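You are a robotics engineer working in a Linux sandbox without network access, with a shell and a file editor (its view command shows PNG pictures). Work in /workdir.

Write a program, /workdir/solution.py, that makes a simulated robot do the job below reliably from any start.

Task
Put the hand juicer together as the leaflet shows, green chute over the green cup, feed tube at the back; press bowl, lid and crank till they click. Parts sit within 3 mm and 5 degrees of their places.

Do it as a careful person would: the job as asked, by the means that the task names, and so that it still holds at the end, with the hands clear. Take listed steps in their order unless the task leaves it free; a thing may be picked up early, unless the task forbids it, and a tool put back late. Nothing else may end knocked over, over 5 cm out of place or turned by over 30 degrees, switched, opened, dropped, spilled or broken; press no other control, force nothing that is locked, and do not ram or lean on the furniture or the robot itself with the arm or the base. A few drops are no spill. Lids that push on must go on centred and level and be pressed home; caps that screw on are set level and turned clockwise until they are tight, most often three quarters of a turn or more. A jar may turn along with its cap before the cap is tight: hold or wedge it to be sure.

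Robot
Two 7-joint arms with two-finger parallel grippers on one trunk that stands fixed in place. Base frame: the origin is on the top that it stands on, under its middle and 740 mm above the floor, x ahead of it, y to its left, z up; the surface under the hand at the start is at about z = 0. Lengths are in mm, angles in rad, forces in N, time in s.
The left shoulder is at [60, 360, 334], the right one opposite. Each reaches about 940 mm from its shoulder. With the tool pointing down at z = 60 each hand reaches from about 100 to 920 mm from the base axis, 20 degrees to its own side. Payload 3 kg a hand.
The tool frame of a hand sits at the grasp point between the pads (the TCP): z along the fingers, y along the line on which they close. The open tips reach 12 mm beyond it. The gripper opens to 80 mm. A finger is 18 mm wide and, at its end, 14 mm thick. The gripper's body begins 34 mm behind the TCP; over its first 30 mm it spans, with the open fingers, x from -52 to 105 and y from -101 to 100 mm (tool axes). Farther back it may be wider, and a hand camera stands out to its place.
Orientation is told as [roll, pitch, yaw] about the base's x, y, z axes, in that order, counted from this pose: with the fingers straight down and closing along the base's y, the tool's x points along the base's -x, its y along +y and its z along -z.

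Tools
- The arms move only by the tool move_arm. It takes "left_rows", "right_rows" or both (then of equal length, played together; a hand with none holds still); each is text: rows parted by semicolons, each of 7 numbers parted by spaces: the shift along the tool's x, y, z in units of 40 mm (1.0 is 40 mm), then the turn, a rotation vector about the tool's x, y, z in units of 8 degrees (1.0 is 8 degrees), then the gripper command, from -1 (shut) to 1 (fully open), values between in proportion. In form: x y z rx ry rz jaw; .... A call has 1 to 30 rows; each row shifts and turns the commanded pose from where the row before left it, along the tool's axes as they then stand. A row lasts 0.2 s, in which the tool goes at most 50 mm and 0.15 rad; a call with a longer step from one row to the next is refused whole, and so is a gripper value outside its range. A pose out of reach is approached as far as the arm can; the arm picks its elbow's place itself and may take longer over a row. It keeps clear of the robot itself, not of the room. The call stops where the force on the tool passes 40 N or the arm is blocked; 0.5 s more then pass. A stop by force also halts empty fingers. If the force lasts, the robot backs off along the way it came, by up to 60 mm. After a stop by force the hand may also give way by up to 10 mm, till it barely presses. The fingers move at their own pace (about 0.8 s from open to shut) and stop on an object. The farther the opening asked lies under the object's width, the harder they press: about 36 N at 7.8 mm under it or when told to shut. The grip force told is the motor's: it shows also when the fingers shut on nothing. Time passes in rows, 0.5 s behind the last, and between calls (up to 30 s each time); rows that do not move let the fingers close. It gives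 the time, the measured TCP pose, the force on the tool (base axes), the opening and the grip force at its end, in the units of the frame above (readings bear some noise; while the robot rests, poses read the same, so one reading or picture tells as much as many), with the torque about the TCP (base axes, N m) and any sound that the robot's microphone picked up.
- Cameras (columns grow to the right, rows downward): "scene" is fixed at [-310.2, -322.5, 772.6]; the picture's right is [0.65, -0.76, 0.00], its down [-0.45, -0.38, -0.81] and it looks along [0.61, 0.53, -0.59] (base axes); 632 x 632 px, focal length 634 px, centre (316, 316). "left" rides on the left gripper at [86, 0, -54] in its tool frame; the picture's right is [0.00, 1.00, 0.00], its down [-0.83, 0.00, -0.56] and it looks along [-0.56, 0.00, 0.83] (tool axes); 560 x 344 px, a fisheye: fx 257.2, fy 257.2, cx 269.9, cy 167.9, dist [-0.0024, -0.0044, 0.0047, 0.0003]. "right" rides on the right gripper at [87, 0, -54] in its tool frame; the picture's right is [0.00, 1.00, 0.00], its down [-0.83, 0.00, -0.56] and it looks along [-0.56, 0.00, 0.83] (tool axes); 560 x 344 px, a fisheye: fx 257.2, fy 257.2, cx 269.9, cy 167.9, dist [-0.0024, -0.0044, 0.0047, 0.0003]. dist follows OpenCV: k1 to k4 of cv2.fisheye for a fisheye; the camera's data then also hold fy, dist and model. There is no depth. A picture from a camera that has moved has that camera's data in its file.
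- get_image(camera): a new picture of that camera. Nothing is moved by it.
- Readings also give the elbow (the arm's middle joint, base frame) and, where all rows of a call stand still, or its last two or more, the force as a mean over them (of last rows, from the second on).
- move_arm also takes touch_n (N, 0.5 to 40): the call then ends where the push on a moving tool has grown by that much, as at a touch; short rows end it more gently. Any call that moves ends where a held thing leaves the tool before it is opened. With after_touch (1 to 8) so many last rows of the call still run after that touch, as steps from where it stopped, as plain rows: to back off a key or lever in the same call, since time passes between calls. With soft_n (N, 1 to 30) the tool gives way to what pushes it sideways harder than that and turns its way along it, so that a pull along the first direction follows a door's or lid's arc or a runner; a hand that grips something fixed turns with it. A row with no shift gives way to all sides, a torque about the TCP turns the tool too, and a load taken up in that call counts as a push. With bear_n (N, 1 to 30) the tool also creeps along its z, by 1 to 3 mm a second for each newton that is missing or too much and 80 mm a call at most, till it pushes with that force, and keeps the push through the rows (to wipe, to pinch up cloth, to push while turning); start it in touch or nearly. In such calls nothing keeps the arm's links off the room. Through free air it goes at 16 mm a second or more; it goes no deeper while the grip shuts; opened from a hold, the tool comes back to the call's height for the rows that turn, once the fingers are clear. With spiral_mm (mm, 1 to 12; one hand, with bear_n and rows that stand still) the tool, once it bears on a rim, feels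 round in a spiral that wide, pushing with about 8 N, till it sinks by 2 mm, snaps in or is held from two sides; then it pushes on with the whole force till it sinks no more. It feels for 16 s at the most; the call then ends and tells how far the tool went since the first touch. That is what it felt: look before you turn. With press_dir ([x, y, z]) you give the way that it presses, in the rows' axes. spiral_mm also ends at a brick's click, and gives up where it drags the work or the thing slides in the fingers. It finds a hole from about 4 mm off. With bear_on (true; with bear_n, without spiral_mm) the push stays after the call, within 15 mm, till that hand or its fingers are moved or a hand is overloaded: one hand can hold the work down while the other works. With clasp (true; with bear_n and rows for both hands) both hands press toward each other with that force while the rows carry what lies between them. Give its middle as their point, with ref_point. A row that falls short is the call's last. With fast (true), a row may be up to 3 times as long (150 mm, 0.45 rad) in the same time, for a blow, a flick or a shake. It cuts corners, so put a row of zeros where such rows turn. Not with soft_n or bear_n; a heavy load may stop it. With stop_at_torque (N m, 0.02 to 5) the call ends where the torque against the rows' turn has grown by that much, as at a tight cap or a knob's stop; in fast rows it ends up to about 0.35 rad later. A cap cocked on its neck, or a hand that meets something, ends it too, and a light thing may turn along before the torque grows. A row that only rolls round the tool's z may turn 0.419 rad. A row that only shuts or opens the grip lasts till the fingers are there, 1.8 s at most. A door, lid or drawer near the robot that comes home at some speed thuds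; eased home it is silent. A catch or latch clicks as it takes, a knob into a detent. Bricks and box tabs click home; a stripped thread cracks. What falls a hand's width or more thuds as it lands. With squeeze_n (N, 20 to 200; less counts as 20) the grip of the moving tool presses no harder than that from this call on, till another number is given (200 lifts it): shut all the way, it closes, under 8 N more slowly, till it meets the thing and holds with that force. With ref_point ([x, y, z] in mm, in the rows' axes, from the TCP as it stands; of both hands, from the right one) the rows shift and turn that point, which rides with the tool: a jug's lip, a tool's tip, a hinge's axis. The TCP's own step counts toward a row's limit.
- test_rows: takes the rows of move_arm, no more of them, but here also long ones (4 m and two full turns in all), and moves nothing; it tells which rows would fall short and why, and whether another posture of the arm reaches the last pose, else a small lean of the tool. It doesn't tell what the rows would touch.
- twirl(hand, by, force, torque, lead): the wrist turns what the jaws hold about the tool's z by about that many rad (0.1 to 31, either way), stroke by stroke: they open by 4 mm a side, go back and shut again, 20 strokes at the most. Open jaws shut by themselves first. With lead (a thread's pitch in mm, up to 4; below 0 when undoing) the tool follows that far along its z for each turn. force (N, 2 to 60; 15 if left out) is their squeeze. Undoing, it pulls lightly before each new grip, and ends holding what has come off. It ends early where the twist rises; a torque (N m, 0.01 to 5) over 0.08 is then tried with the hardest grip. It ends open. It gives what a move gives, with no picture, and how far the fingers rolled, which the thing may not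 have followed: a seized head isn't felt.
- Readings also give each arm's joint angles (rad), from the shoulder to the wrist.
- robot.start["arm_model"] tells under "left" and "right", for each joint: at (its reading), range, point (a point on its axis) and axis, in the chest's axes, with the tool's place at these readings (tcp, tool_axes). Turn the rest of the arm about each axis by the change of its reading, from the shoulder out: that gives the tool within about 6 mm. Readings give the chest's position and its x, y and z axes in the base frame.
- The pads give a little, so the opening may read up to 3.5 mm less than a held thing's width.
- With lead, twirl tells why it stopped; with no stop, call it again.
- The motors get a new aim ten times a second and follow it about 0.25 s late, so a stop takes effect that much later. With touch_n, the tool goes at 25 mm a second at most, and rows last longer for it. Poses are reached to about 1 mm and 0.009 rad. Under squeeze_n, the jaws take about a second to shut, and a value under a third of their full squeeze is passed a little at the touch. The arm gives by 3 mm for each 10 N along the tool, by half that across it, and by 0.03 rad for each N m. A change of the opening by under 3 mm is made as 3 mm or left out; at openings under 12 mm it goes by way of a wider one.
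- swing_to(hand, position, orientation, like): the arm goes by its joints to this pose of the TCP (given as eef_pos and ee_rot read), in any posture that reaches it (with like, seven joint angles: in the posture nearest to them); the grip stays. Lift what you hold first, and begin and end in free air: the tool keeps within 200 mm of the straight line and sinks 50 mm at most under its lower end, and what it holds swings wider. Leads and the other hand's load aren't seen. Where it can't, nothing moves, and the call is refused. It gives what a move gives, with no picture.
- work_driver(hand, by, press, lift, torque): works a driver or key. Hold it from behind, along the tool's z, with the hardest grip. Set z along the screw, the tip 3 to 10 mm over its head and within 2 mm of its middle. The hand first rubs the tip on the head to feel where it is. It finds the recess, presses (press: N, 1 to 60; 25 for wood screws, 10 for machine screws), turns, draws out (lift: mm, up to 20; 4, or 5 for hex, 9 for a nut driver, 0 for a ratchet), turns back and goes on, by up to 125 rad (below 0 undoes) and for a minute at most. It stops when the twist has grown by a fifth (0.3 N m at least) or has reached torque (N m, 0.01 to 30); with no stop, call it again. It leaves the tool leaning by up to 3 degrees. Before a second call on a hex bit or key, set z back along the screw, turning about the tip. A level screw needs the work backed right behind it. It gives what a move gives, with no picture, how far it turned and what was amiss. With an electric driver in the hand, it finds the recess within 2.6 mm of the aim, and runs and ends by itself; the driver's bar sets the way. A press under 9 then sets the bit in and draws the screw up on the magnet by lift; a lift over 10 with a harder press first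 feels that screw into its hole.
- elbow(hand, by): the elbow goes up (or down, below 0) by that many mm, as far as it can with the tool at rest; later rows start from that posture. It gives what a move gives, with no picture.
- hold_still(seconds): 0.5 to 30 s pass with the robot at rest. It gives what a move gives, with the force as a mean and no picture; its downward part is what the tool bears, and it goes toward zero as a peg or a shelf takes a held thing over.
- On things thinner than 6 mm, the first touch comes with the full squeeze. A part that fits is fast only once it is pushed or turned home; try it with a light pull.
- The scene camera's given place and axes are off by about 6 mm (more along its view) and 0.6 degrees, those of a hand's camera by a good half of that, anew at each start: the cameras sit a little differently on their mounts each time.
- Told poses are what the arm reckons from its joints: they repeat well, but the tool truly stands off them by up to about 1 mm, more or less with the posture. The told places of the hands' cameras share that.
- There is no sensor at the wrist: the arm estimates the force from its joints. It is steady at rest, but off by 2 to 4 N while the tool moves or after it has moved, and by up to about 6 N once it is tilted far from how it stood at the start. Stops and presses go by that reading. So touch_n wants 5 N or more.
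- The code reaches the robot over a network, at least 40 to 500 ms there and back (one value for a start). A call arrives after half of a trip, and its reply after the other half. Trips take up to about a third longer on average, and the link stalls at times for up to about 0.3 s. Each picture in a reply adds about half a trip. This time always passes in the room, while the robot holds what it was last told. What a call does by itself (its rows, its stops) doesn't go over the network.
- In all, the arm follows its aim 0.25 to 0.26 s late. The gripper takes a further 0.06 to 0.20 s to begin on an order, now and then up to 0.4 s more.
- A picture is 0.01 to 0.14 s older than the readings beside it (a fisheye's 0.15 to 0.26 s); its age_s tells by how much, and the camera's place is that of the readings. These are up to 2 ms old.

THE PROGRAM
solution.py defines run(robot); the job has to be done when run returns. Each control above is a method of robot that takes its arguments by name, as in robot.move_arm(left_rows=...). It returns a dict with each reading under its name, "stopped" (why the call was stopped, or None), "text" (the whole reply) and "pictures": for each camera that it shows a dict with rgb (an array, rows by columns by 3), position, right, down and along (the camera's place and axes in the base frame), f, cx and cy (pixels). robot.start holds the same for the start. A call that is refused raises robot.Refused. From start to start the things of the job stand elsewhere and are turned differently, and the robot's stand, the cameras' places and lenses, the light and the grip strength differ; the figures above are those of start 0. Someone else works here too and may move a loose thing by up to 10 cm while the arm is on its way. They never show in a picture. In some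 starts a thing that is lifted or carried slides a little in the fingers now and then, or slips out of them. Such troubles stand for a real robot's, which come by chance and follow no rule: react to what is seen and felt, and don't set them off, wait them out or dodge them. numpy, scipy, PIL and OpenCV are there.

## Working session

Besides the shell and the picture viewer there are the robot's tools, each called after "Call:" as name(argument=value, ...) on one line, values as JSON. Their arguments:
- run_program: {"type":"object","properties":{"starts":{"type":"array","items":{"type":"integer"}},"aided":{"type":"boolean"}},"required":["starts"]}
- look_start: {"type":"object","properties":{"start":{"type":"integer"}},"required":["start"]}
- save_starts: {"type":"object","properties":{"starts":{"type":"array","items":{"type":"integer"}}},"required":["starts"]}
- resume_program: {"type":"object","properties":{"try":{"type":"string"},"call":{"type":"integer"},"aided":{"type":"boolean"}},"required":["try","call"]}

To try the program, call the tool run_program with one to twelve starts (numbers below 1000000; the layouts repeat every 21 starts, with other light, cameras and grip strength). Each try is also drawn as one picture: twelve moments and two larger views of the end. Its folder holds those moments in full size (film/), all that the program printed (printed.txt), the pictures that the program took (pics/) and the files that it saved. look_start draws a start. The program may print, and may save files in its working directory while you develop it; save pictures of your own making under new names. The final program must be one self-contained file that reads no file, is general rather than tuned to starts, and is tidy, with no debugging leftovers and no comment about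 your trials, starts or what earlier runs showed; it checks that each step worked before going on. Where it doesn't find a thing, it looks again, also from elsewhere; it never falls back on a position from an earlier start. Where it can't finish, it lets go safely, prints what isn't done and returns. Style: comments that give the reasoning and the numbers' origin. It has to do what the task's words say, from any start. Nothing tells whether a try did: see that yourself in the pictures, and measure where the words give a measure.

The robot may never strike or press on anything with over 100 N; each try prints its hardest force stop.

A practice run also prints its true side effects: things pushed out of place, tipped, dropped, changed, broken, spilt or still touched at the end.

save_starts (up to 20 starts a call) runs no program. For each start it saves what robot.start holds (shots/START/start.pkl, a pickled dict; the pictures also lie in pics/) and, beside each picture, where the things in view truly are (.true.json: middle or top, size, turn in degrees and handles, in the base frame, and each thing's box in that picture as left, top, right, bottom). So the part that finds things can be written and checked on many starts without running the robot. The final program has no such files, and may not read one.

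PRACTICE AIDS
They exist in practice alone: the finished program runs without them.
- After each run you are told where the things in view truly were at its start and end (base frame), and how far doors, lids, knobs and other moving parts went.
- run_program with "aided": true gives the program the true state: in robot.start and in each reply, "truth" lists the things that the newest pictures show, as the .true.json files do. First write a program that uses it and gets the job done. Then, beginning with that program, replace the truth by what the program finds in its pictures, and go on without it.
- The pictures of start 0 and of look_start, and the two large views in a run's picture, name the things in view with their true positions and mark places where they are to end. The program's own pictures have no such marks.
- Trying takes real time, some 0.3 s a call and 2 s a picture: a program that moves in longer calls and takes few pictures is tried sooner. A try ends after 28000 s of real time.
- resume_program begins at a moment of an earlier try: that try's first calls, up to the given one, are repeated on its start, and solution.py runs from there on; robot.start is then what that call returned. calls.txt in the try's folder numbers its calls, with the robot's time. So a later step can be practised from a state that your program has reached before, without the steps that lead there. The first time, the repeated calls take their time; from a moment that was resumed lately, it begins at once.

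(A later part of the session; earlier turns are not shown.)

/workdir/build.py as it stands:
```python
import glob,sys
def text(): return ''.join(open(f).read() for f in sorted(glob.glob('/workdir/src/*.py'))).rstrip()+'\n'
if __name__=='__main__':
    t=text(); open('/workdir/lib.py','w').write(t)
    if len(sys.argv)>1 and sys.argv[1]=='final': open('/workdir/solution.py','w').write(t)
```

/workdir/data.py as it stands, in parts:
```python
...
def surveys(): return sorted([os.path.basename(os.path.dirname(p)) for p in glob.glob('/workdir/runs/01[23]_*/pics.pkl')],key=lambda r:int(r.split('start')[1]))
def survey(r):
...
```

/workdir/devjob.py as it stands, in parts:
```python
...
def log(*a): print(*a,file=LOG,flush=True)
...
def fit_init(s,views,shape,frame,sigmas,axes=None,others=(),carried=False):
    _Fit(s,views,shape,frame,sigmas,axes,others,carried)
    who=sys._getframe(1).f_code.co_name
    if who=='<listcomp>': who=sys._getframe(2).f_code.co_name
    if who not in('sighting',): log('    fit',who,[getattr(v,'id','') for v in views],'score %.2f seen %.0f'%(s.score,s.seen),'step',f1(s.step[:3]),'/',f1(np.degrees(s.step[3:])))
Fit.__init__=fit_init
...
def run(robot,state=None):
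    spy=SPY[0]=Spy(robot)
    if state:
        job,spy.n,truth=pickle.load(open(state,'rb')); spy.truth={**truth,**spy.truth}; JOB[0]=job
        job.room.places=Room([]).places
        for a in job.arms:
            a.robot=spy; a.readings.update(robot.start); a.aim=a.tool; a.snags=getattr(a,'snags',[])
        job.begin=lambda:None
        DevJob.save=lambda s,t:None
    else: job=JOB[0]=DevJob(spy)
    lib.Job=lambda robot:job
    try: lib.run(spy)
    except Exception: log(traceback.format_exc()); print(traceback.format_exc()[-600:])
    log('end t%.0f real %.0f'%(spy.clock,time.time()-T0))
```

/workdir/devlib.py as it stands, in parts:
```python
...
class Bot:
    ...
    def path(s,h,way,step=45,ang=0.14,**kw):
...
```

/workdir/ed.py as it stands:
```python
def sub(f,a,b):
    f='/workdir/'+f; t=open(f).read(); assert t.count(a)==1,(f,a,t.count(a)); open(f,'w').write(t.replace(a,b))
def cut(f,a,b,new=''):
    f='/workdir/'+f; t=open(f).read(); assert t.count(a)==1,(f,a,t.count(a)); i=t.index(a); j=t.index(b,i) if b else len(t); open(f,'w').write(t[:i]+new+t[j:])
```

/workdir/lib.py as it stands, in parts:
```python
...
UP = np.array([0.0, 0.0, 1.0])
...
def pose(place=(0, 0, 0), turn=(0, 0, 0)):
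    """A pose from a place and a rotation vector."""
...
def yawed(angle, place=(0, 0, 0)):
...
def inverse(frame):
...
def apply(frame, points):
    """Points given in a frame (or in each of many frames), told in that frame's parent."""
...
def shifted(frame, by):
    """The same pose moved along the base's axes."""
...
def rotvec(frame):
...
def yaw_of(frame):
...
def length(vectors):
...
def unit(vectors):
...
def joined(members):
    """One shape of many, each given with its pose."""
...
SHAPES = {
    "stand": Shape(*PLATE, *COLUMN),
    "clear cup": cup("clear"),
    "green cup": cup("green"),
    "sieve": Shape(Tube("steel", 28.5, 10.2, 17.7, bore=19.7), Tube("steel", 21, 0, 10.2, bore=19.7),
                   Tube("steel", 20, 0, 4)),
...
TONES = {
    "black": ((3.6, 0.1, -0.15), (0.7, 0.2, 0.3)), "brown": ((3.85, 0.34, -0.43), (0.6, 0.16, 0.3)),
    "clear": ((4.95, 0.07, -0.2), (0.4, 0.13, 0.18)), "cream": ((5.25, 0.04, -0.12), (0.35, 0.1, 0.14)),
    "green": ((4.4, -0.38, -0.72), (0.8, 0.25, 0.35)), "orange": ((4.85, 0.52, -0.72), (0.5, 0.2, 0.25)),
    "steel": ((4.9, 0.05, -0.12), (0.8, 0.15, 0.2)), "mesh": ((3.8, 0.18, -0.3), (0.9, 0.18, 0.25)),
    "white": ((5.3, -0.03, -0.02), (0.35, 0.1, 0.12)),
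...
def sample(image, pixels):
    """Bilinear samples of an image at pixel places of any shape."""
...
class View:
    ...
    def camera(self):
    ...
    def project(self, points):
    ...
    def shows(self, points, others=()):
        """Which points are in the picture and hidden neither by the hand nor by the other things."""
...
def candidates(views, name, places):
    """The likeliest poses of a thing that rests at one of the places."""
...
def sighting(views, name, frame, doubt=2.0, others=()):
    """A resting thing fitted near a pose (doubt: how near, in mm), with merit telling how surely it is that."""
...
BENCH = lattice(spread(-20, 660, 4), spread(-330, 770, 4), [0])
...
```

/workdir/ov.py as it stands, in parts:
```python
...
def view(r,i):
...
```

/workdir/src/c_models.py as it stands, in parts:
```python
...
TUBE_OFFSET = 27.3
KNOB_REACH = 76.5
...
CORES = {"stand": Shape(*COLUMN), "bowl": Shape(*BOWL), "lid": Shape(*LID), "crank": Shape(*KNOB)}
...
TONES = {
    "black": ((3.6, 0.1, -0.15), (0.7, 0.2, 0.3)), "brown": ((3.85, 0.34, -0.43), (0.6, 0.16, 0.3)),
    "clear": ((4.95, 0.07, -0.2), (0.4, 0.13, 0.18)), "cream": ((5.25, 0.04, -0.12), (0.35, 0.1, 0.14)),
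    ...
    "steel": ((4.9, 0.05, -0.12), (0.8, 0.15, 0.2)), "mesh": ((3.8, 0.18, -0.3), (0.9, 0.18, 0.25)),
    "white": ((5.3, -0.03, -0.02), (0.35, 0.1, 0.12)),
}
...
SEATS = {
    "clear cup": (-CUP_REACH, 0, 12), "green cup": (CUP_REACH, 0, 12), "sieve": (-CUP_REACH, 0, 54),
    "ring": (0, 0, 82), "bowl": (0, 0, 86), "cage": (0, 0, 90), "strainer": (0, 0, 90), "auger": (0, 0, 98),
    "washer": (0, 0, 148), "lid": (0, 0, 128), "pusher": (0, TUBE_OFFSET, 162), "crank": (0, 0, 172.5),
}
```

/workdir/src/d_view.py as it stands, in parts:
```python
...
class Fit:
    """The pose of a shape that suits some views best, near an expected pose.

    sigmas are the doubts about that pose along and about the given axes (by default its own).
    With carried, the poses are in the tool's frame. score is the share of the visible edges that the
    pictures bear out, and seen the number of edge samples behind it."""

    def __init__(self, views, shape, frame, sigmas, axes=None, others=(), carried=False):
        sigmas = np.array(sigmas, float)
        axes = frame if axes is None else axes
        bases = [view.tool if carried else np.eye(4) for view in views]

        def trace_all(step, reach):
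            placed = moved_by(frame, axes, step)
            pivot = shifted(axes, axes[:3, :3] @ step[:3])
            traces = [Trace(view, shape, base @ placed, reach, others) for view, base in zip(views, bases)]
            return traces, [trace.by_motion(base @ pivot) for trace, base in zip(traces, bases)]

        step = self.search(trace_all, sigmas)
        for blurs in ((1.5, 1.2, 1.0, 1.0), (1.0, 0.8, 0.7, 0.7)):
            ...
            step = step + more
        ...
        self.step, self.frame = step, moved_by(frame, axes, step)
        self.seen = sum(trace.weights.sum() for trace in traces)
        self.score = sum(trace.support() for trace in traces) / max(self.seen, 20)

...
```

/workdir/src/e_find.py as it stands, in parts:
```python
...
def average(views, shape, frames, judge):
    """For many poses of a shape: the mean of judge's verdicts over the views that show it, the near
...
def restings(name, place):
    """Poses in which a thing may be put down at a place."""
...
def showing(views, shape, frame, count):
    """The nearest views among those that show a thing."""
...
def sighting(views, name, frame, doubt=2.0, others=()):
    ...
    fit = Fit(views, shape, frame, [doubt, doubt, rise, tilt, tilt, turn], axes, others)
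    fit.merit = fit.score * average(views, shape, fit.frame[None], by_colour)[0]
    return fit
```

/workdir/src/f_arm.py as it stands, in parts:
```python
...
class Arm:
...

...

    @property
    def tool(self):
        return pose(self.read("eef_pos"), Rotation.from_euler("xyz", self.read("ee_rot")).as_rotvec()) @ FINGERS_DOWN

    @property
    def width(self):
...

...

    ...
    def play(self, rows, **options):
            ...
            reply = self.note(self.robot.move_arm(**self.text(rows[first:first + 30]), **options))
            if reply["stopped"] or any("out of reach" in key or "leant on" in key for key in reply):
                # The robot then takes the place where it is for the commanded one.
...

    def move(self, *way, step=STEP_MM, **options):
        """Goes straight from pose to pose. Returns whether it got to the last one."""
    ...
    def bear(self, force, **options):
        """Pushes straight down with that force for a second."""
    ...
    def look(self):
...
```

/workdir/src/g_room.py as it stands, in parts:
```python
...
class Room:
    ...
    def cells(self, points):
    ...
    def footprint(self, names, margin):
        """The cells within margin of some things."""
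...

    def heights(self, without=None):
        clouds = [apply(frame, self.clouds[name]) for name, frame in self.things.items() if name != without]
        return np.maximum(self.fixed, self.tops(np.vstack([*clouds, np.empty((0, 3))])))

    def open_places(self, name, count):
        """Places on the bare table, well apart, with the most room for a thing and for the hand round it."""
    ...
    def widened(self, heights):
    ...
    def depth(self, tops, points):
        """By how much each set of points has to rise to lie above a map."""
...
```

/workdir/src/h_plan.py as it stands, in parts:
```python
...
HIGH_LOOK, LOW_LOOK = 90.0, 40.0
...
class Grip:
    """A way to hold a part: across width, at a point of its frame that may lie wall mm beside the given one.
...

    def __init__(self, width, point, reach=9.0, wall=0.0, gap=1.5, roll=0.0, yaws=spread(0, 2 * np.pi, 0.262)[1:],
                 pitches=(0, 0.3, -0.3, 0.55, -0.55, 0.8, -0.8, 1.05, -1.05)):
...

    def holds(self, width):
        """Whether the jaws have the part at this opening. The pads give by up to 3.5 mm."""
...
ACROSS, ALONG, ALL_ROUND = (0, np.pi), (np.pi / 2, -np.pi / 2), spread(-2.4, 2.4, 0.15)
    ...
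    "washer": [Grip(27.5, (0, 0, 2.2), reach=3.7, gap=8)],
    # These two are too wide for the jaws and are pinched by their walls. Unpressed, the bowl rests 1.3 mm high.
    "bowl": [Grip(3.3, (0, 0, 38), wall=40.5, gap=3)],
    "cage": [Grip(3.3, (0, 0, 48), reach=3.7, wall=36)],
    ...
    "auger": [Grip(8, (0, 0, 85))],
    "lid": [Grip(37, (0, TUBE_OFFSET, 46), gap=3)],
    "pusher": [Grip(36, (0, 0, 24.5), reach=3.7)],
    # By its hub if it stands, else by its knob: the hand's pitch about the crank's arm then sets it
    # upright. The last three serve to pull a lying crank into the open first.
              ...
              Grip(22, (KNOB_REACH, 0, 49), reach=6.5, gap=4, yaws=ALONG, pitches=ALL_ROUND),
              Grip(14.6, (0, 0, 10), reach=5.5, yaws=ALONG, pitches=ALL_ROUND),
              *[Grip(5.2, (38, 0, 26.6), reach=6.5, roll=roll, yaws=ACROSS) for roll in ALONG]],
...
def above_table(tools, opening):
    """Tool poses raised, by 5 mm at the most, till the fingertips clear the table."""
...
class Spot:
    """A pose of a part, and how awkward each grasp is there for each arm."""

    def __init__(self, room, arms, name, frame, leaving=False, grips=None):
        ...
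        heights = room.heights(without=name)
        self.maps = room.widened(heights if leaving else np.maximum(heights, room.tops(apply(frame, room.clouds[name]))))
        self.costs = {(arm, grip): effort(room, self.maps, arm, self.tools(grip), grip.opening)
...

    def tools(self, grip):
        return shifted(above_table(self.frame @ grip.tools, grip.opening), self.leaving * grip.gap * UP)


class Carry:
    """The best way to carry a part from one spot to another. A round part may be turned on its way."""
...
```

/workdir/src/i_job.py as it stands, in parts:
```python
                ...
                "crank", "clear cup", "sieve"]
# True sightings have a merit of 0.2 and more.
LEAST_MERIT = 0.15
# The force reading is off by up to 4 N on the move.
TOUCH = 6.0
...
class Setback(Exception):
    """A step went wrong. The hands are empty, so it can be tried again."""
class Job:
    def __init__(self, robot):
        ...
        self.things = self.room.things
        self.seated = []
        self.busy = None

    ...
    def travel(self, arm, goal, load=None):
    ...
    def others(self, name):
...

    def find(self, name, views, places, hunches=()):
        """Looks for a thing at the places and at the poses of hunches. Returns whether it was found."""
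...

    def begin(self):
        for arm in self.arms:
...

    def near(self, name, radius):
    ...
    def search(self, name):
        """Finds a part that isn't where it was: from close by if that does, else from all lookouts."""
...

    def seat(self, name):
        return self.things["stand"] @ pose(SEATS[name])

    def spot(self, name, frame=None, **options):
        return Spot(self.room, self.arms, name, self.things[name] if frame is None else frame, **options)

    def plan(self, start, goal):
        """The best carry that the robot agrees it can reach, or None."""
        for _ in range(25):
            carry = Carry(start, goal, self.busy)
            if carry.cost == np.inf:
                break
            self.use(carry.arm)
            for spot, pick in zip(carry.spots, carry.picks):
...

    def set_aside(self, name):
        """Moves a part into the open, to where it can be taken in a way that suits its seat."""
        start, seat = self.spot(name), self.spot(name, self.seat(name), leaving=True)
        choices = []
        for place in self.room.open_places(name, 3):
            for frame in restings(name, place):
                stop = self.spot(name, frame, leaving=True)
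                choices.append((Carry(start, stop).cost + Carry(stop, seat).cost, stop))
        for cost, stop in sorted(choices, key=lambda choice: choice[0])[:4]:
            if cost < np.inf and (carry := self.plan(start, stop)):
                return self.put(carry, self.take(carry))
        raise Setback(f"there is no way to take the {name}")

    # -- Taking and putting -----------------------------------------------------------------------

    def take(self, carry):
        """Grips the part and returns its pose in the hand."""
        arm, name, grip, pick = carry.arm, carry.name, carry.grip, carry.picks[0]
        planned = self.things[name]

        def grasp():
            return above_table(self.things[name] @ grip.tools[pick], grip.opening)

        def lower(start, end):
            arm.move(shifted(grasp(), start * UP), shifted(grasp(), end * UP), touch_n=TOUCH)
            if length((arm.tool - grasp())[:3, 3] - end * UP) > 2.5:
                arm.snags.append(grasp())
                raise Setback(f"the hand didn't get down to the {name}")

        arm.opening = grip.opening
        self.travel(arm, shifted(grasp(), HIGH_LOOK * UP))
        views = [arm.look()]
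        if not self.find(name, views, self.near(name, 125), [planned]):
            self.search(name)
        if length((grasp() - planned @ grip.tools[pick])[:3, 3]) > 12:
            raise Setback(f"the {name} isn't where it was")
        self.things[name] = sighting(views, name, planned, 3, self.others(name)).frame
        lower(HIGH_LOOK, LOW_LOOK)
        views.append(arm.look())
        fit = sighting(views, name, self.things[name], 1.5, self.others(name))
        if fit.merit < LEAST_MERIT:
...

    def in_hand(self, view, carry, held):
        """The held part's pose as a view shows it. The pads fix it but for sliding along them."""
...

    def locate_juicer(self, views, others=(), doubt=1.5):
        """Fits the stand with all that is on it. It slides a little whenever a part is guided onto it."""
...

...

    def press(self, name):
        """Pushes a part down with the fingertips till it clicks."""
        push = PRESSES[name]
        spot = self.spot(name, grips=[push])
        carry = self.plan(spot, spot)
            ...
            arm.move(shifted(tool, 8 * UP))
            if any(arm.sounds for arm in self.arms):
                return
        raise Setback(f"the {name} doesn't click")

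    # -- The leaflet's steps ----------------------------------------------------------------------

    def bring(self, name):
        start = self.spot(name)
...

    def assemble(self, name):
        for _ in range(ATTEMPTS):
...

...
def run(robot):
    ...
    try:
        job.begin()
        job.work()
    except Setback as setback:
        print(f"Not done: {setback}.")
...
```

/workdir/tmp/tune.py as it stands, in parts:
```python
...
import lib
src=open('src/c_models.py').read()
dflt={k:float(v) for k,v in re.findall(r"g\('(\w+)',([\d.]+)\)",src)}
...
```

View /workdir/tmp/o.png

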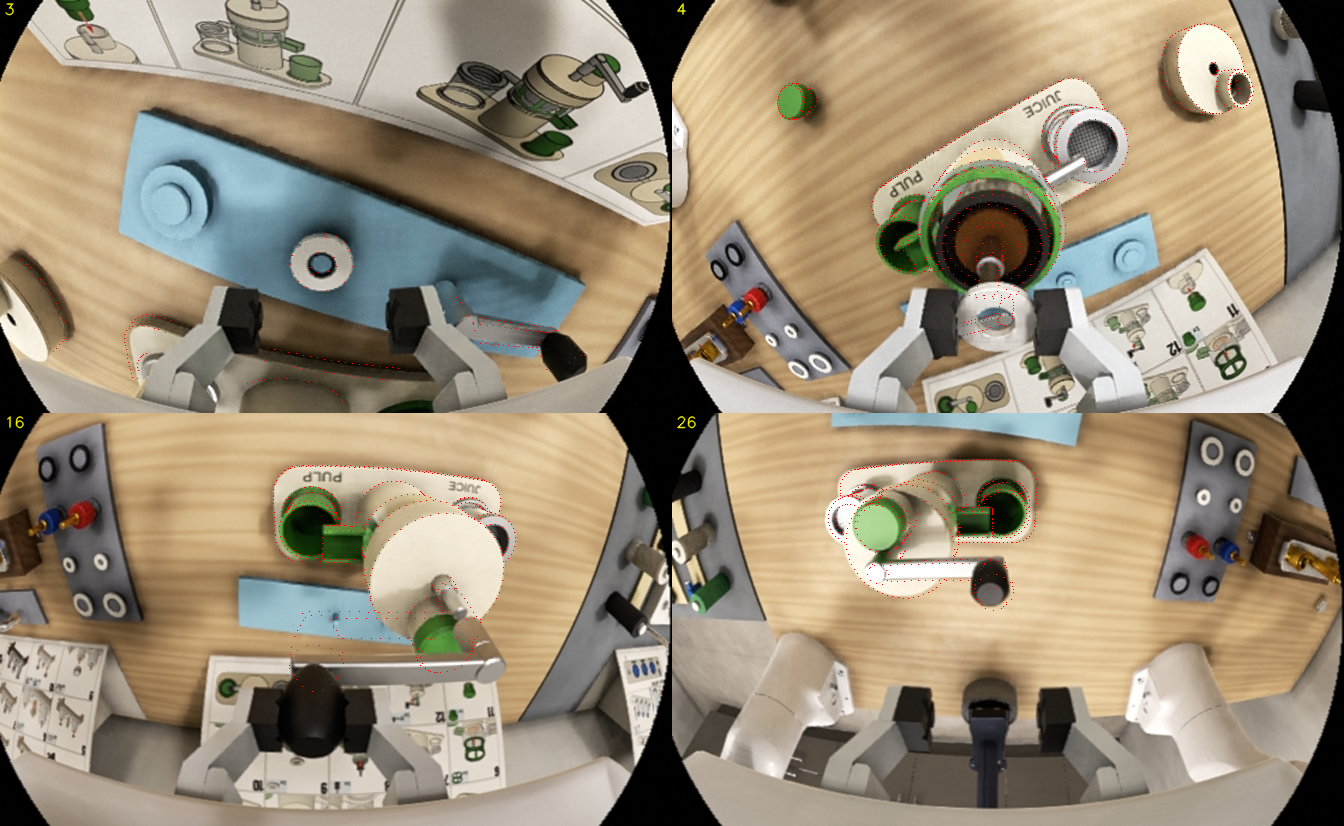

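```bash
cd /workdir; cat > tmp/c1.py <<'E'
import sys; sys.path.insert(0,'/workdir')
from ov import *
v=view(17,26); n='crank'; s=SHAPES[n]; oth=[(SHAPES[k],f) for k,f in v.things.items() if k!=n]
mid=apply(v.things[n],s.middle); P=BENCH[length(BENCH[:,:2]-mid[:2])<125]
for c in [v.things[n],*candidates([v],n,P)]:
    f=sighting([v],n,c,others=oth); print(f.frame[:3,3].round(0),'%.2f %.2f %.0f'%(f.merit,f.score,f.seen))
# tones
from data import *
acc={}
def add(v,n,F,oth):
    s=SHAPES[n]; p=apply(F,s.skin); eye=v.camera[:3,3]
    if length(apply(F,s.middle)-eye)>420: return
    ok=(unit(eye-p)*(s.normals@F[:3,:3].T)).sum(1)>0.4
    ok[ok]=v.shows(p[ok],oth+[(s,F)])
    t=sample(v.tones,v.project(p))
    for c in set(s.colours[ok]):
        if (ok&(s.colours==c)).sum()>8: acc.setdefault((c,n),[]).append(np.median(t[ok&(s.colours==c)],0))
for r in surveys():
    V,T=survey(r)
    for v in V[::2]:
        for n in SHAPES:
            if n!='crank': add(v,n,T[n],[(SHAPES[k],T[k]) for k in SHAPES if k not in(n,'crank')])
for (c,n),a in sorted(acc.items()): a=np.array(a); print(c,n,len(a),a.mean(0).round(2),a.std(0).round(2),TONES[c])
for i in (28,29,20,44):
    v=view(15,i); n={28:'ring',29:'ring',20:'green cup',44:'auger'}[i]; acc={}; add(v,n,view(15,i+1).things[n],[]); print({k:np.round(a,2) for k,a in acc.items()})
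E
python3 tmp/c1.py
```

```text
[352.  80. 176.] 0.41 0.64 160
[325.  59.  59.] 0.42 0.51 50
[274.  92.  21.] 0.23 0.30 45
[280.  74.  13.] 0.24 0.34 63
[302.  75.   7.] 0.41 0.55 60
[328.  37.  61.] 0.27 0.34 54
[291. -43.  68.] 0.15 0.21 53
black strainer 15 [ 4.19  0.12 -0.19] [0.25 0.05 0.07] ((3.6, 0.1, -0.15), (0.7, 0.2, 0.3))
brown auger 31 [ 4.16  0.3  -0.39] [0.35 0.11 0.17] ((3.85, 0.34, -0.43), (0.6, 0.16, 0.3))
clear bowl 17 [ 4.98  0.04 -0.15] [0.06 0.04 0.06] ((4.95, 0.07, -0.2), (0.4, 0.13, 0.18))
clear clear cup 22 [ 4.98  0.05 -0.18] [0.08 0.04 0.06] ((4.95, 0.07, -0.2), (0.4, 0.13, 0.18))
cream lid 14 [ 5.35  0.02 -0.09] [0.05 0.04 0.03] ((5.25, 0.04, -0.12), (0.35, 0.1, 0.14))
cream stand 49 [ 5.25  0.03 -0.12] [0.1  0.04 0.05] ((5.25, 0.04, -0.12), (0.35, 0.1, 0.14))
green bowl 17 [ 4.46 -0.32 -0.64] [0.2  0.16 0.13] ((4.4, -0.38, -0.72), (0.8, 0.25, 0.35))
green cage 7 [ 4.65 -0.23 -0.58] [0.19 0.08 0.1 ] ((4.4, -0.38, -0.72), (0.8, 0.25, 0.35))
green green cup 22 [ 4.   -0.38 -0.66] [0.32 0.09 0.12] ((4.4, -0.38, -0.72), (0.8, 0.25, 0.35))
green pusher 10 [ 4.6  -0.46 -0.8 ] [0.19 0.07 0.09] ((4.4, -0.38, -0.72), (0.8, 0.25, 0.35))
green stand 49 [ 4.67 -0.17 -0.42] [0.18 0.09 0.1 ] ((4.4, -0.38, -0.72), (0.8, 0.25, 0.35))
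mesh strainer 15 [ 3.07  0.16 -0.22] [0.25 0.05 0.06] ((3.8, 0.18, -0.3), (0.9, 0.18, 0.25))
orange ring 22 [ 4.88  0.48 -0.66] [0.1  0.07 0.07] ((4.85, 0.52, -0.72), (0.5, 0.2, 0.25))
steel auger 13 [ 4.84  0.1  -0.16] [0.22 0.04 0.06] ((4.9, 0.05, -0.12), (0.8, 0.15, 0.2))
steel bowl 12 [ 4.89  0.05 -0.1 ] [0.12 0.05 0.06] ((4.9, 0.05, -0.12), (0.8, 0.15, 0.2))
steel sieve 3 [ 4.89 -0.01 -0.04] [0.03 0.05 0.05] ((4.9, 0.05, -0.12), (0.8, 0.15, 0.2))
steel stand 49 [ 5.14  0.02 -0.07] [0.13 0.04 0.05] ((4.9, 0.05, -0.12), (0.8, 0.15, 0.2))
white washer 20 [ 5.33 -0.04 -0.01] [0.06 0.03 0.03] ((5.3, -0.03, -0.02), (0.35, 0.1, 0.12))
{(np.str_('orange'), 'ring'): array([[ 4.62,  0.63, -1.03]], dtype=float32)}
{(np.str_('orange'), 'ring'): array([[ 4.5 ,  0.73, -1.08]], dtype=float32)}
{(np.str_('green'), 'green cup'): array([[ 3.95, -0.32, -0.62]], dtype=float32)}
{(np.str_('brown'), 'auger'): array([[ 4.13,  0.41, -0.46]], dtype=float32), (np.str_('steel'), 'auger'): array([[ 5.17,  0.06, -0.07]], dtype=float32)}
```

```bash
cd /workdir; python3 - <<'E'
from ed import *
f='src/c_models.py'
cut(f,'    "black": ((3.6','    "white": ((5.3','''    "black": ((3.8, 0.1, -0.17), (0.8, 0.2, 0.3)), "brown": ((4.0, 0.34, -0.43), (0.7, 0.18, 0.3)),
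    "clear": ((4.95, 0.07, -0.2), (0.4, 0.13, 0.18)), "cream": ((5.25, 0.04, -0.12), (0.35, 0.1, 0.14)),
    "green": ((4.3, -0.38, -0.7), (0.9, 0.27, 0.36)), "orange": ((4.75, 0.57, -0.84), (0.55, 0.24, 0.34)),
    "steel": ((4.9, 0.05, -0.12), (0.8, 0.15, 0.2)), "mesh": ((3.5, 0.17, -0.26), (0.9, 0.18, 0.25)),
''')
sub(f,'''"lid": (0, 0, 128), "pusher": (0, TUBE_OFFSET, 162), "crank": (0, 0, 172.5),
}
''','''"lid": (0, 0, 126), "pusher": (0, TUBE_OFFSET, 160), "crank": (0, 0, 173),
}
# Till they are pressed, these rest so much higher.
PROUD = {"bowl": 1.3, "lid": 2.2, "crank": 3.0}
# These have no guide that centres them.
UNGUIDED = ("clear cup", "green cup", "sieve")
''')
f='src/d_view.py'
sub(f,'''        self.score = sum(''','''        self.shown = max(len(trace.points) / max(trace.whole, 1) for trace in traces)
        self.score = sum(''')
sub(f,'''score is the share of the visible edges that the
    pictures bear out, and seen the number of edge samples behind it."""''','''score is the share of the visible edges that the
    pictures bear out, and shown the share of the edges that the best view has sight of."""''')
sub(f,'''        self.seen = sum(trace.weights.sum() for trace in traces)
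''','')
sub(f,"/ max(self.seen, 20)","/ max(sum(trace.weights.sum() for trace in traces), 20)")
sub('src/e_find.py',"    fit.merit = fit.score * average(views, shape, fit.frame[None], by_colour)[0]","    # A few edges of a thing that is mostly hidden fit almost anywhere.\n    fit.merit = fit.score * min(fit.shown / 0.7, 1) * average(views, shape, fit.frame[None], by_colour)[0]")
sub('src/f_arm.py',''' or "leant on" in key for key''',''' for key''')
f='src/g_room.py'
sub(f,'''    def heights(self, without=None):
        clouds = [apply(frame, self.clouds[name]) for name, frame in self.things.items() if name != without]
''','''    def heights(self, without=None, things=None):
        clouds = [apply(frame, self.clouds[name]) for name, frame in (things or self.things).items() if name != without]
''')
f='src/h_plan.py'
cut(f,'    # By its hub if it stands','              Grip(14.6, (0, 0, 10)','''    # By its knob: the hand's pitch about the crank's arm then sets a lying crank upright. The grips on
    # its hub and its arm serve to pull it into the open first.
    "crank": [Grip(22, (KNOB_REACH, 0, 49), reach=6.5, yaws=ALONG, pitches=ALL_ROUND),
''')
sub(f,'''    # These two are too wide for the jaws and are pinched by their walls. Unpressed, the bowl rests 1.3 mm high.
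    "bowl": [Grip(3.3, (0, 0, 38), wall=40.5, gap=3)],''','''    # These two are too wide for the jaws and are pinched by their walls.
    "bowl": [Grip(3.3, (0, 0, 38), wall=40.5)],''')
sub(f,"46), gap=3)","46))")
sub(f,"gap=1.5, roll","gap=2.0, roll")
cut(f,'    """A pose of a part, and how awkward','        self.maps =','''    """A pose of a part, and how awkward each grasp is there for each arm: to take the part or, with
    leaving, to let it go. things stands in for the room's, if they will lie elsewhere by then."""

    def __init__(self, room, arms, name, frame, leaving=False, grips=None, things=None):
        self.name, self.frame, self.leaving = name, frame, leaving
        heights = room.heights(name, things)
''')
sub(f,'''    def tools(self, grip):''','''    @property
    def is_open(self):
        return any(np.isfinite(costs).any() for costs in self.costs.values())

    def tools(self, grip):''')
sub('devjob.py',"'score %.2f seen %.0f'%(s.score,s.seen)","'score %.2f shown %.2f'%(s.score,s.shown)")
f='src/i_job.py'
sub(f,'''# True sightings have a merit of 0.2 and more.
LEAST_MERIT = 0.15
''','''# True sightings have a merit of 0.2 and more from the lookouts, and of 0.35 and more from close by.
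LEAST_MERIT, SURE_MERIT = 0.15, 0.3
# A carry that costs more than this is cramped or strained enough to be worth a regrasp.
AWKWARD = 6.0
''')
sub(f,'''        self.seated = []
''','''        # The poses, in the stand's frame, of the parts that are on it.
        self.seated = {}
''')
cut(f,'    def find(self','    def begin(','''    def find(self, name, views, places):
        """Looks for a thing at the places, and notes where it is. Returns whether it was found."""
        shape = SHAPES[name]
        if name == "washer" and "ring" in self.things and name not in self.things:
            # Other kits have white rings too; this one lies on the board with the orange ring.
            places = places[length(places - self.things["ring"][:3, 3]) < 200]
        taken = self.room.footprint([other for other in self.things if other != name], 6)
        places = places[~taken[self.room.cells(places)]]
        frames = list(candidates(views[::2] if len(views) > 8 else views, name, places))
        if name in self.things:
            frames.append(self.things[name])
        fits = [sighting(nearest, name, frame, others=self.others(name))
                for frame in frames if (nearest := showing(views, shape, frame, 6))]
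        best = max(fits, key=lambda fit: fit.merit, default=None)
        if best is None or best.merit < LEAST_MERIT:
            return False
        self.things[name] = best.frame
        return True

''')
cut(f,'    def seat(self','    def plan(','''    def seat(self, name):
        """Where a part comes to rest on the juicer."""
        return self.things["stand"] @ pose(SEATS[name] + PROUD.get(name, 0) * UP)

    def spot(self, name, frame, **options):
        return Spot(self.room, self.arms, name, frame, **options)

    def spot_by_then(self, name, frame, **options):
        """A spot as it will be when the part's turn has come."""
        earlier = {other: self.seat(other) for other in itertools.takewhile(name.__ne__, SEATS)}
        return self.spot(name, frame, things=self.things | earlier, **options)

''')
cut(f,'    def set_aside(','    def in_hand(','''    def set_aside(self, name):
        """Moves a part into the open, to where it can be taken in a way that suits its seat."""
        start, seat = self.spot(name, self.things[name]), self.spot_by_then(name, self.seat(name), leaving=True)
        choices = []
        for place in self.room.open_places(name, 4) if start.is_open else ():
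            for frame in restings(name, place):
                onward = Carry(self.spot_by_then(name, frame), seat).cost
                if onward < np.inf:
                    stop = self.spot(name, frame, leaving=True)
                    choices.append((Carry(start, stop).cost + onward, stop))
            if any(cost < AWKWARD + 1 for cost, _ in choices):
                break
        for cost, stop in sorted(choices, key=lambda choice: choice[0])[:4]:
            if cost < np.inf and (carry := self.plan(start, stop)):
                self.carry_out(carry)
                self.confirm(name, [carry.arm.look()], 4)
                return
        raise Setback(f"there is no way to take the {name}")

    # -- Taking and putting -----------------------------------------------------------------------

    def confirm(self, name, views, doubt):
        """Makes sure that a part lies where it is thought to, and refines that pose."""
        expected = self.things[name]
        fit = sighting(views, name, expected, doubt, self.others(name))
        if fit.merit < SURE_MERIT:
            if not self.find(name, views, self.near(name, 125)):
                self.search(name)
                raise Setback(f"the {name} wasn't where it had been")
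            if length(apply(self.things[name] - fit.frame, SHAPES[name].middle)) > 5:
                raise Setback(f"the {name} has moved")
        self.things[name] = fit.frame

    def take(self, carry):
        """Grips the part and returns its pose in the hand."""
        arm, name, grip, pick = carry.arm, carry.name, carry.grip, carry.picks[0]

        def grasp(height=0.0):
            return shifted(above_table(self.things[name] @ grip.tools[pick], grip.opening), height * UP)

        arm.opening = grip.opening
        self.travel(arm, grasp(HIGH_LOOK))
        views = []
        for height, lower, doubt in ((HIGH_LOOK, LOW_LOOK, 3), (LOW_LOOK, 0, 1.5)):
            views.append(arm.look())
            self.confirm(name, views, doubt)
            arm.move(grasp(height), grasp(lower), touch_n=TOUCH)
            miss = (arm.tool - grasp(lower))[:3, 3]
            if length(miss[:2]) > 4 or miss[2] > 2.2:
                arm.snags.append(grasp())
                raise Setback(f"the hand didn't get down to the {name}")
        arm.grip(0, squeeze_n=grip.squeeze)
        if not grip.holds(arm.width):
            arm.grip(grip.opening)
            arm.snags.append(grasp())
            raise Setback(f"the grip on the {name} failed")
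        # The jaws have pulled the part into their middle.
        held = inverse(arm.tool) @ self.things[name]
        return shifted(held, (0, -apply(held, (grip.tools[pick] @ pose(grip.spots[pick[0]]))[:3, 3])[1], 0))

''')
cut(f,'    def locate_juicer(','    def press(','''    def locate_juicer(self, views, others):
        """Fits the stand with all that is on it, and returns how well. It slides a little whenever a
        part is guided onto it. Its height and tilt are left a little free, to take up the camera's errors."""
        members = {"stand": np.eye(4)} | self.seated
        juicer = joined([(SHAPES[name], frame) for name, frame in members.items()])
        level = yawed(yaw_of(self.things["stand"]), self.things["stand"][:3, 3] * (1, 1, 0))
        for doubt in (2, 10):
            fit = Fit(views, juicer, level, [doubt, doubt, 0.7, 0.003, 0.003, doubt / 130], others=others)
            if fit.score > 0.42:
                self.things.update({name: fit.frame @ frame for name, frame in members.items()})
                return
        raise Setback("the stand isn't where it was")

    def put(self, carry, held, end):
        """Lowers the held part to the carry's start (end 0) or goal (end 1), and lets go."""
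        arm, name, grip, spot = carry.arm, carry.name, carry.grip, carry.spots[end]
        seating = spot.leaving and length((spot.frame - self.seat(name))[:3, 3]) < 10
        spin = 0 if name in CORES else yaw_of(inverse(spot.frame) @ spot.tools(grip)[carry.picks[end]] @ held)
        # How high above its place the part has to start, to be clear of what it goes onto or into.
        entry = self.room.depth(self.room.widened(self.room.heights(name))[1], apply(spot.frame, self.room.clouds[name]))

        def tool(height):
            return shifted((self.seat(name) if seating else spot.frame) @ yawed(spin) @ inverse(held), height * UP)

        def left_to_go():
            return (arm.tool - tool(0))[2, 3]

        self.travel(arm, tool(entry + 14), (name, held))
        for _ in range(3):
            view = arm.look()
            if not grip.holds(arm.width):
                raise Setback(f"the {name} has slipped out")
            held = self.in_hand(view, carry, held)
            if seating:
                self.locate_juicer([view], [(SHAPES[name], view.tool @ held)])
            arm.move(tool(entry + 12), tool(-1.5 if seating else -5), touch_n=TOUCH)
            if seating and left_to_go() > grip.gap + 1 and grip.holds(arm.width):
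                arm.bear(8, spiral_mm=3)
            if left_to_go() < grip.gap + 1 or not seating:
                self.things[name] = arm.tool @ held
                arm.grip(grip.opening)
                arm.move(shifted(arm.aim, 70 * UP))
                return
            arm.move(shifted(arm.aim, (entry + 14 - left_to_go()) * UP))
        arm.snags.append(tool(0))
        raise Setback(f"the {name} doesn't go in")

    def carry_out(self, carry):
        """Moves a part. If that fails, it is put back, or looked for where it has fallen."""
        arm, name = carry.arm, carry.name
        held = self.take(carry)
        try:
            self.put(carry, held, 1)
        except Setback:
            arm.grip(0)
            if carry.grip.holds(arm.width):
                self.put(carry, held, 0)
            else:
                self.things[name] = pose(arm.tool[:3, 3] * (1, 1, 0))
                self.search(name)
            raise

    def check(self, name, views):
        """Makes sure from pictures that a part sits in its place."""
        shape = SHAPES[name]
        self.locate_juicer(views, [(shape, self.things[name])])
        seat, turn = self.seat(name), 0.05 if name in CORES else 1e-4
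        # A guided part can hardly be off to the side, but it may be stuck too high.
        doubts = [3, 3, 0.7, 0.005, 0.005, turn] if name in UNGUIDED else [0.8, 0.8, 4, 0.02, 0.02, turn]
        fit = Fit(views, shape, seat, doubts, others=self.others(name))
        self.things[name] = fit.frame
        miss = inverse(seat) @ fit.frame
        if fit.score < 0.3 or length(miss[:2, 3]) > 2.2 or abs(miss[2, 3]) > 3 or length(rotvec(miss)) > 0.06:
            raise Setback(f"the {name} doesn't sit in its place")
        aside = miss[:3, 3] * (1, 1, 0) * (name in UNGUIDED)
        self.seated[name] = yawed(yaw_of(miss), SEATS[name] + aside + PROUD.get(name, 0) * UP)

''')
sub(f,"spot = self.spot(name, grips=[push])","spot = self.spot(name, self.things[name], grips=[push])")
sub(f,'''            if any(arm.sounds for arm in self.arms):
                return
''','''            if any(arm.sounds for arm in self.arms):
                self.seated[name][2, 3] = SEATS[name][2]
                return
''')
cut(f,'    def bring(','    def assemble(','''    def clear_the_way(self):
        """Moves into the open what would be hard to take once the juicer has grown beside it."""
        for name in reversed(SEATS):
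            start, seat = self.spot_by_then(name, self.things[name]), self.spot_by_then(name, self.seat(name), leaving=True)
            if Carry(start, seat).cost > AWKWARD:
                try:
                    self.set_aside(name)
                except Setback as setback:
                    print(f"Left for later, as {setback}.")

    def bring(self, name):
        """Gets a part to its seat, or at least one move nearer to it."""
        start = self.spot(name, self.things[name])
        loose = [other for other in SEATS if other != name and other not in self.seated]
        if carry := self.plan(start, self.spot(name, self.seat(name), leaving=True)):
            for arm in self.arms:
                arm.sounds.clear()
            self.carry_out(carry)
            self.check(name, [carry.arm.look()])
        elif start.is_open or not loose:
            self.set_aside(name)
        else:
            gaps = [length(apply(self.things[other], SHAPES[other].points) - start.frame[:3, 3]).min() for other in loose]
            self.set_aside(loose[np.argmin(gaps)])

''')
sub(f,'''        job.begin()
''','''        job.begin()
        job.clear_the_way()
''')
sub('devjob.py',"        job.begin=lambda:None\n","        job.begin=job.clear_the_way=lambda:None\n        if isinstance(job.seated,list): job.seated={n:pose(SEATS[n]) for n in job.seated}\n")
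E
python3 build.py; python3 -c "import lib"
```

```text
(no output)
```

Call:
resume_program(try="015_start5", call=247, aided=true)

```text
start 5: the program ran to its end; ended at 556 s after 88 calls; force stops 0; side effects: none; picture: runs/018_start5/film.png
truly, at the start (base frame, mm): juicer stand middle [351.0, 78.0, 58.0], turned -89.0 degrees; clear juice cup middle [361.0, -99.0, 26.0], turned -80.0 degrees; green pulp cup middle [452.0, -195.0, 26.0], turned -135.0 degrees; pip sieve middle [168.0, 39.0, 9.0], turned -98.0 degrees; orange sealing ring middle [491.0, 167.0, 20.0], turned -97.0 degrees; green wiper cage middle [199.0, 304.0, 26.0], turned 136.0 degrees; steel strainer middle [225.0, 150.0, 31.0], turned 167.0 degrees; brown auger middle [253.0, 54.0, 48.0], turned 156.0 degrees; white thrust washer middle [483.0, 92.0, 20.0], turned -97.0 degrees; green pusher middle [176.0, -52.0, 16.0], turned -105.0 degrees; juicing bowl middle [509.0, 394.0, 23.0], turned 80.0 degrees; juicer lid middle [348.0, 327.0, 26.0], turned -68.0 degrees; crank middle [470.0, -18.0, 39.0], turned -97.0 degrees; leaflet middle [647.0, 57.0, 133.0], turned -89.0 degrees; large white ring middle [458.0, -278.0, 20.0], turned -90.0 degrees; blue draining board middle [478.0, 53.0, 14.0], turned -97.0 degrees
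truly, at the end (base frame, mm): juicer stand middle [351.0, 78.0, 58.0], turned -89.0 degrees; clear juice cup middle [350.0, 162.0, 38.0], turned -50.0 degrees; green pulp cup middle [352.0, -8.0, 38.0], turned -87.0 degrees; pip sieve middle [350.0, 163.0, 63.0], turned -97.0 degrees; green wiper cage middle [350.0, 77.0, 116.0], turned -124.0 degrees; steel strainer middle [351.0, 78.0, 121.0], turned -103.0 degrees; brown auger middle [350.0, 77.0, 146.0], turned -84.0 degrees; white thrust washer middle [350.0, 77.0, 150.0], turned 36.0 degrees; green pusher middle [378.0, 77.0, 176.0], turned -148.0 degrees; juicing bowl middle [351.0, 76.0, 109.0], turned -89.0 degrees; juicer lid middle [351.0, 78.0, 152.0], turned -90.0 degrees; crank middle [350.0, 37.0, 204.0], turned -91.0 degrees; leaflet middle [642.0, -550.0, 133.0], turned -90.0 degrees; large white ring middle [458.0, -342.0, 20.0], turned -90.0 degrees; small white ring middle [393.0, -342.0, 20.0], turned -90.0 degrees
```

```bash
cd /workdir; cut -c1-200 runs/018_start5/log.txt | grep -v -E "sight|'touch_n': 6.0.*\[\]$" ; grep TOUCH runs/018_start5/log.txt | cut -c1-150
```

```text
== washer call 235 t0 real 2
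      #236 t404 r {} pos 457.0 -398.1 458.7 F 2.3 -0.6 0.0 w 23.6   ['the right forearm leant on something, up to 32 N']
  plan washer left grip 0 cost 3.5 lean 0.30 0.30 to 351 80 147
      #247 t424 l {'squeeze_n': 200} pos 484.4 92.2 29.7 F -0.6 -1.0 -0.9 w 25.2   []
    fit in_hand [2] score 0.22 shown 0.71 step -0.0 0.3 0.0 / 0.0 -0.0 0.0
    fit in_hand [2] score 0.69 shown 0.71 step -2.5 0.4 -1.1 / -0.0 -3.0 0.0
    held err 2.8 -1.0 -0.9 stand err 0.3 2.2 -0.9 y-0.3
    fit locate_juicer [2] score 0.62 shown 0.96 step 2.8 0.1 -0.1 / -0.3 0.0 -0.1
    fit locate_juicer [3] score 0.63 shown 0.99 step -0.1 -0.2 -0.2 / -0.3 0.0 -0.0
    fit check [3] score 0.80 shown 0.79 step -0.3 -1.0 0.4 / 0.6 -0.3 0.0
    TRUE miss -0.0 -1.0 -0.2  stand err 0.3 -0.5 -0.2 y-0.4
== lid call 256 t440 real 56
  plan lid right grip 0 cost 1.5 lean 0.00 0.01 to 352 78 128
      #268 t467 r {'squeeze_n': 200} pos 373.4 336.9 49.8 F 0.5 -0.6 -0.5 w 36.4   []
    fit in_hand [6] score 0.64 shown 0.85 step -0.4 -0.1 -0.2 / 0.0 -0.0 0.3
    fit in_hand [6] score 0.64 shown 0.85 step -0.4 -0.1 -0.2 / 0.0 -0.1 0.3
    held err -1.4 0.6 1.0 y0.3 stand err 0.3 -0.5 -0.2 y-0.4
    fit locate_juicer [6] score 0.70 shown 0.45 step -0.2 -1.3 -0.9 / -0.2 0.0 -0.0
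    fit locate_juicer [7] score 0.65 shown 0.46 step 0.1 -0.0 -1.0 / -0.1 -0.2 0.0
    fit check [7] score 0.68 shown 0.93 step 0.4 -0.3 1.1 / 0.2 0.3 -0.3
    TRUE miss 1.0 -0.0 2.3 y-1.0 stand err -1.1 -0.4 -1.0 y-0.4
  plan lid right grip press cost 1.9 lean 0.00 0.00 to 350 78 128
      #280 t486 r {'touch_n': 26} pos 350.0 77.4 170.7 F -1.3 -1.3 1.8 w 50.3 stopped in row 17 (right hand): TOUCH snap []
== pusher call 281 t487 real 110
  plan pusher right grip 0 cost 2.5 lean 0.30 0.30 to 378 78 159
      #291 t501 r {'squeeze_n': 200} pos 176.4 -52.6 33.7 F -0.6 -0.7 2.6 w 34.9   []
    fit in_hand [10] score 0.71 shown 0.76 step 0.0 -0.2 -0.0 / -0.0 0.8 -0.0
    fit in_hand [10] score 0.72 shown 0.75 step 0.0 -0.2 -0.0 / -0.0 1.1 -0.0
    held err -0.9 0.7 1.4 stand err -1.1 -0.4 -1.0 y-0.4
    fit locate_juicer [10] score 0.59 shown 0.94 step 0.5 0.0 0.6 / -0.0 -0.2 0.1
    fit locate_juicer [11] score 0.58 shown 0.91 step -0.0 -0.3 0.2 / -0.1 -0.1 -0.0
    fit check [11] score 0.65 shown 0.93 step 0.3 0.2 0.1 / 0.1 0.2 0.0
    TRUE miss 1.5 -0.3 -0.8  stand err -1.3 -0.8 0.2 y-0.4
== crank call 299 t513 real 136
  plan crank right grip 0 cost 1.2 lean 0.09 0.00 to 350 78 176
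      #309 t526 r {'squeeze_n': 200} pos 466.1 -55.5 59.8 F 0.0 0.1 0.9 w 20.9   []
    fit in_hand [14] score 0.57 shown 0.83 step -0.8 -0.3 0.1 / 0.0 -0.1 0.1
    fit in_hand [14] score 0.58 shown 0.83 step -1.3 -0.2 0.5 / -0.0 0.2 -0.0
    held err -1.1 -0.2 0.7 y0.4 stand err -1.3 -0.8 0.2 y-0.4
    fit locate_juicer [14] score 0.65 shown 0.95 step -0.5 0.5 0.1 / 0.1 -0.1 -0.1
    fit locate_juicer [15] score 0.65 shown 0.92 step 0.1 0.4 -0.3 / 0.1 -0.1 -0.1
    fit check [15] score 0.59 shown 1.00 step 0.9 -0.5 0.1 / 0.2 0.7 -1.2
    TRUE miss 1.9 -1.0 0.5 y-1.0 stand err -0.4 -0.3 -0.3 y-0.5
  plan crank right grip press cost 1.6 lean 0.01 0.01 to 350 77 176
      #321 t548 r {'touch_n': 26} pos 349.9 78.0 217.8 F 0.1 -0.1 2.7 w 0.0 stopped in row 18 (right hand): TOUCH snap []
end t556 real 179
      #252 t436 l {'touch_n': 6.0} pos 349.3 78.7 166.9 F -1.7 1.0 1.1 w 25.2 stopped in row 3 (left hand): TOUCH  []
      #272 t476 r {'touch_n': 6.0} pos 378.5 77.8 177.3 F 0.0 -1.8 -0.2 w 36.4 stopped in row 3 (right hand): TOUCH  []
      #280 t486 r {'touch_n': 26} pos 350.0 77.4 170.7 F -1.3 -1.3 1.8 w 50.3 stopped in row 17 (right hand): TOUCH snap []
      #295 t510 r {'touch_n': 6.0} pos 377.3 77.9 194.2 F 1.1 -0.1 0.7 w 34.9 stopped in row 2 (right hand): TOUCH  []
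      #321 t548 r {'touch_n': 26} pos 349.9 78.0 217.8 F 0.1 -0.1 2.7 w 0.0 stopped in row 18 (right hand): TOUCH snap []
```

```bash
cd /workdir; python3 - <<'E'
from ed import *
sub('src/c_models.py','"crank": (0, 0, 173),','"crank": (0, 0, 174),')
sub('src/c_models.py','"crank": 3.0}','"crank": 1.7}')
E
cat > sm.py <<'E'
"""sm.py run... : compact summary of log.txt"""
import sys,re,glob
for r in sys.argv[1:]:
    d=glob.glob('/workdir/runs/%03d_*'%int(r))[0]; out=[]; cur=d[14:]+':'; hand=[]
    for l in open(d+'/log.txt'):
        l=l.strip(); w=l.split()
        if not l: continue
        if l.startswith('=='): out.append(cur); m=re.match(r'== (.*) call (\d+)',l); cur='%s#%s'%(m[1][:7],m[2])
        elif l.startswith('found'):
            e=[abs(float(x)) for x in l.split('err')[1].split()[:2]] if 'err' in l else [0]
            if max(e)>4: cur+=' '+l
        elif l.startswith('plan'):
            m=re.match(r'plan (.*) (left|right) grip (\w+) cost (\S+) lean (\S+) (\S+) to (.*)',l)
            if m[3]!='press': cur+=' %s%s%s %.1f/%.1f'%('' if cur.startswith(m[1][:7]) else '['+m[1]+' to '+m[7]+']',m[2][0].upper(),m[3].strip('0'),float(m[5]),float(m[6]))
        elif l.startswith('sight'):
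            m=float(l.split('merit')[1].split()[0])
            if m<0.36: cur+=' m%.2f(v%s)'%(m,re.search(r'(\d+)\]',l)[1])
        elif l.startswith('fit in_hand'):
            hand.append((float(w[4]),l.split('step')[1].strip(),w[2]))
            if len(hand)==2:
                if hand[1][0]>hand[0][0]+0.08: cur+=' SLID%s(%.2f>%.2f %s)'%(hand[1][2],hand[0][0],hand[1][0],hand[1][1])
                elif hand[0][0]<0.45: cur+=' hand%s%.2f'%(hand[0][2],hand[0][0])
                hand=[]
        elif l.startswith('fit'):
            s=float(l.split('score')[1].split()[0])
            if s<0.5 or (w[1]=='calibrate' and s<0.8): cur+=' %s%s%.2f'%(w[1][:6],w[2],s)
        elif l.startswith('TRUE'):
            v=[float(x.lstrip('y')) for x in l.split('stand')[0].split()[2:]]
            if max(map(abs,v[:2]))>1.6 or (len(v)>3 and abs(v[3])>1.5): cur+=' MISS%s'%v
        elif l.startswith('!!'): cur+=' !!'+l[3:]
        elif l.startswith('#'):
            if 'test:' in l: cur+=' t'
            elif 'spiral' in l: cur+=' spiral'+w[0]
            elif 'snap' in l: cur+=' snap'
            elif 'TOUCH' not in l and ('stopped' in l or not l.endswith('  []')): cur+=' <%s %s>'%(w[0],l.split(' w ')[1][:140])
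        elif l.startswith('held'): pass
        else: cur+=' {'+l[:110]+'}'
    print(' | '.join(out+[cur]))
E
cat > solution.py <<'E'
import sys; sys.path.insert(0,'/workdir')
import devjob
def run(robot): devjob.run(robot)
E
python3 build.py; python3 sm.py 15 17; git add -A src *.py >/dev/null 2>&1; git commit -qm "job" 2>&1 | tail -1
```

```text
015_start5: | clear c#53 R 0.0/0.0 m0.15(v16) SLID[18](0.26>0.64 0.3 -0.1 4.9 / 1.3 -0.2 0.0) <#70 52.9 stopped in row 1 (right hand): the force on the tool changed by as much as was asked; the commanded pose now lies on the row's line, as> MISS[2.0, 0.5, 0.1] | green c#74 R 0.0/0.0 <#91 52.0 stopped in row 1 (right hand): the force on the tool changed by as much as was asked; the commanded pose now lies on the row's line, as> | sieve#95 R 0.0/0.0 m0.14(v24) m0.12(v24) m0.11(v24) <#112 55.4 stopped in row 1 (right hand): the force on the tool changed by as much as was asked; the commanded pose now lies on the row's line, as> | ring#116 R 0.0/0.0 m0.29(v28) m0.29(v28) m0.30(v28) m0.29(v28) m0.24(v29) <#133 47.1 stopped in row 1 (right hand): the force on the tool changed by as much as was asked; the commanded pose now lies on the row's line, as> | bowl#137 L 0.0/0.0 m0.12(v32) <#156 3.6 stopped in row 1 (left hand): the force on the tool changed by as much as was asked; the commanded pose now lies on the row's line, as f> snap | cage#165 t t t t R 0.3/0.3 <#188 3.9 stopped in row 2 (right hand): the force on the tool changed by as much as was asked; the commanded pose now lies on the row's line, as > | straine#192 R 0.0/0.0 m0.14(v40) m0.10(v40) m0.11(v40) <#210 57.6 stopped in row 1 (right hand): the force on the tool changed by as much as was asked; the commanded pose now lies on the row's line, as> | auger#214 R 0.0/0.0 m0.16(v44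) <#231 7.7 stopped in row 2 (right hand): the force on the tool changed by as much as was asked; the commanded pose now lies on the row's line, as > | washer#235 R 0.0/0.0 m0.18(v48) m0.15(v48) !!the hand met something on its way to the washer {no plan} !!there is no way to take the crank {no plan} !!there is no way to take the crank {no plan} !!there is no way to take the crank {no plan} !!there is no way to take the crank {no plan} !!there is no way to take the crank !!the washer isn't in its place {end t433 real 526}
017_start5: | washer#235 <#236 23.6   ['the right forearm leant on something, up to 32 N']> !!the right arm didn't get to [ 458. -400.  460.] L 0.3/0.3 !!the hand didn't get down to the washer L 0.3/0.3 SLID[4](0.21>0.68 -2.6 0.6 -0.6 / -0.0 -1.6 0.0) | lid#266 R 0.0/0.0 snap | pusher#291 R 0.3/0.3 | crank#309 R1 0.1/0.0 !!the crank doesn't sit in its place R1 0.0/0.0 spiral#342 !!the crank doesn't sit in its place MISS[1.9, -0.4, 1.0, 1.0] R1 0.0/0.0 spiral#361 !!the crank doesn't sit in its place R1 0.0/0.0 !!the crank isn't where it was {no plan} {Traceback (most recent call last):} {File "/workdir/devjob.py", line 94, in run} {try: lib.run(spy)} {~~~~~~~^^^^^} {File "/workdir/lib.py", line 1568, in run} {job.work()} {~~~~~~~~^^} {File "/workdir/lib.py", line 1558, in work} {self.assemble(name)} {~~~~~~~~~~~~~^^^^^^} {File "/workdir/devjob.py", line 66, in assemble} {log('== %s call %d t%.0f real %.0f'%(name,SPY[0].n,SPY[0].clock,time.time()-T0)); s.save(name); return super()} {~~~~~~~~~~~~~~~~^^^^^^^^^} {File "/workdir/lib.py", line 1548, in assemble} {self.bring(name)} {~~~~~~~~~~^^^^^^} {File "/workdir/lib.py", line 1542, in bring} {self.set_aside(min(loose, key=lambda other: length(apply(self.things[other], SHAPES[other].points) - start.fra} {~~~^^^^^^^^^^^^^^^^^^^^^^^^^^^^^^^^^^^^^^^^^^^^^^^^^^^^^^^^^^^^^^^^^^^^^^^^^^^^^^^^^^^^^^^^^^^^^^^^^^^^^^^^^^^}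 {ValueError: min() iterable argument is empty} {end t644 real 276}
bash: line 153: git: command not found
```

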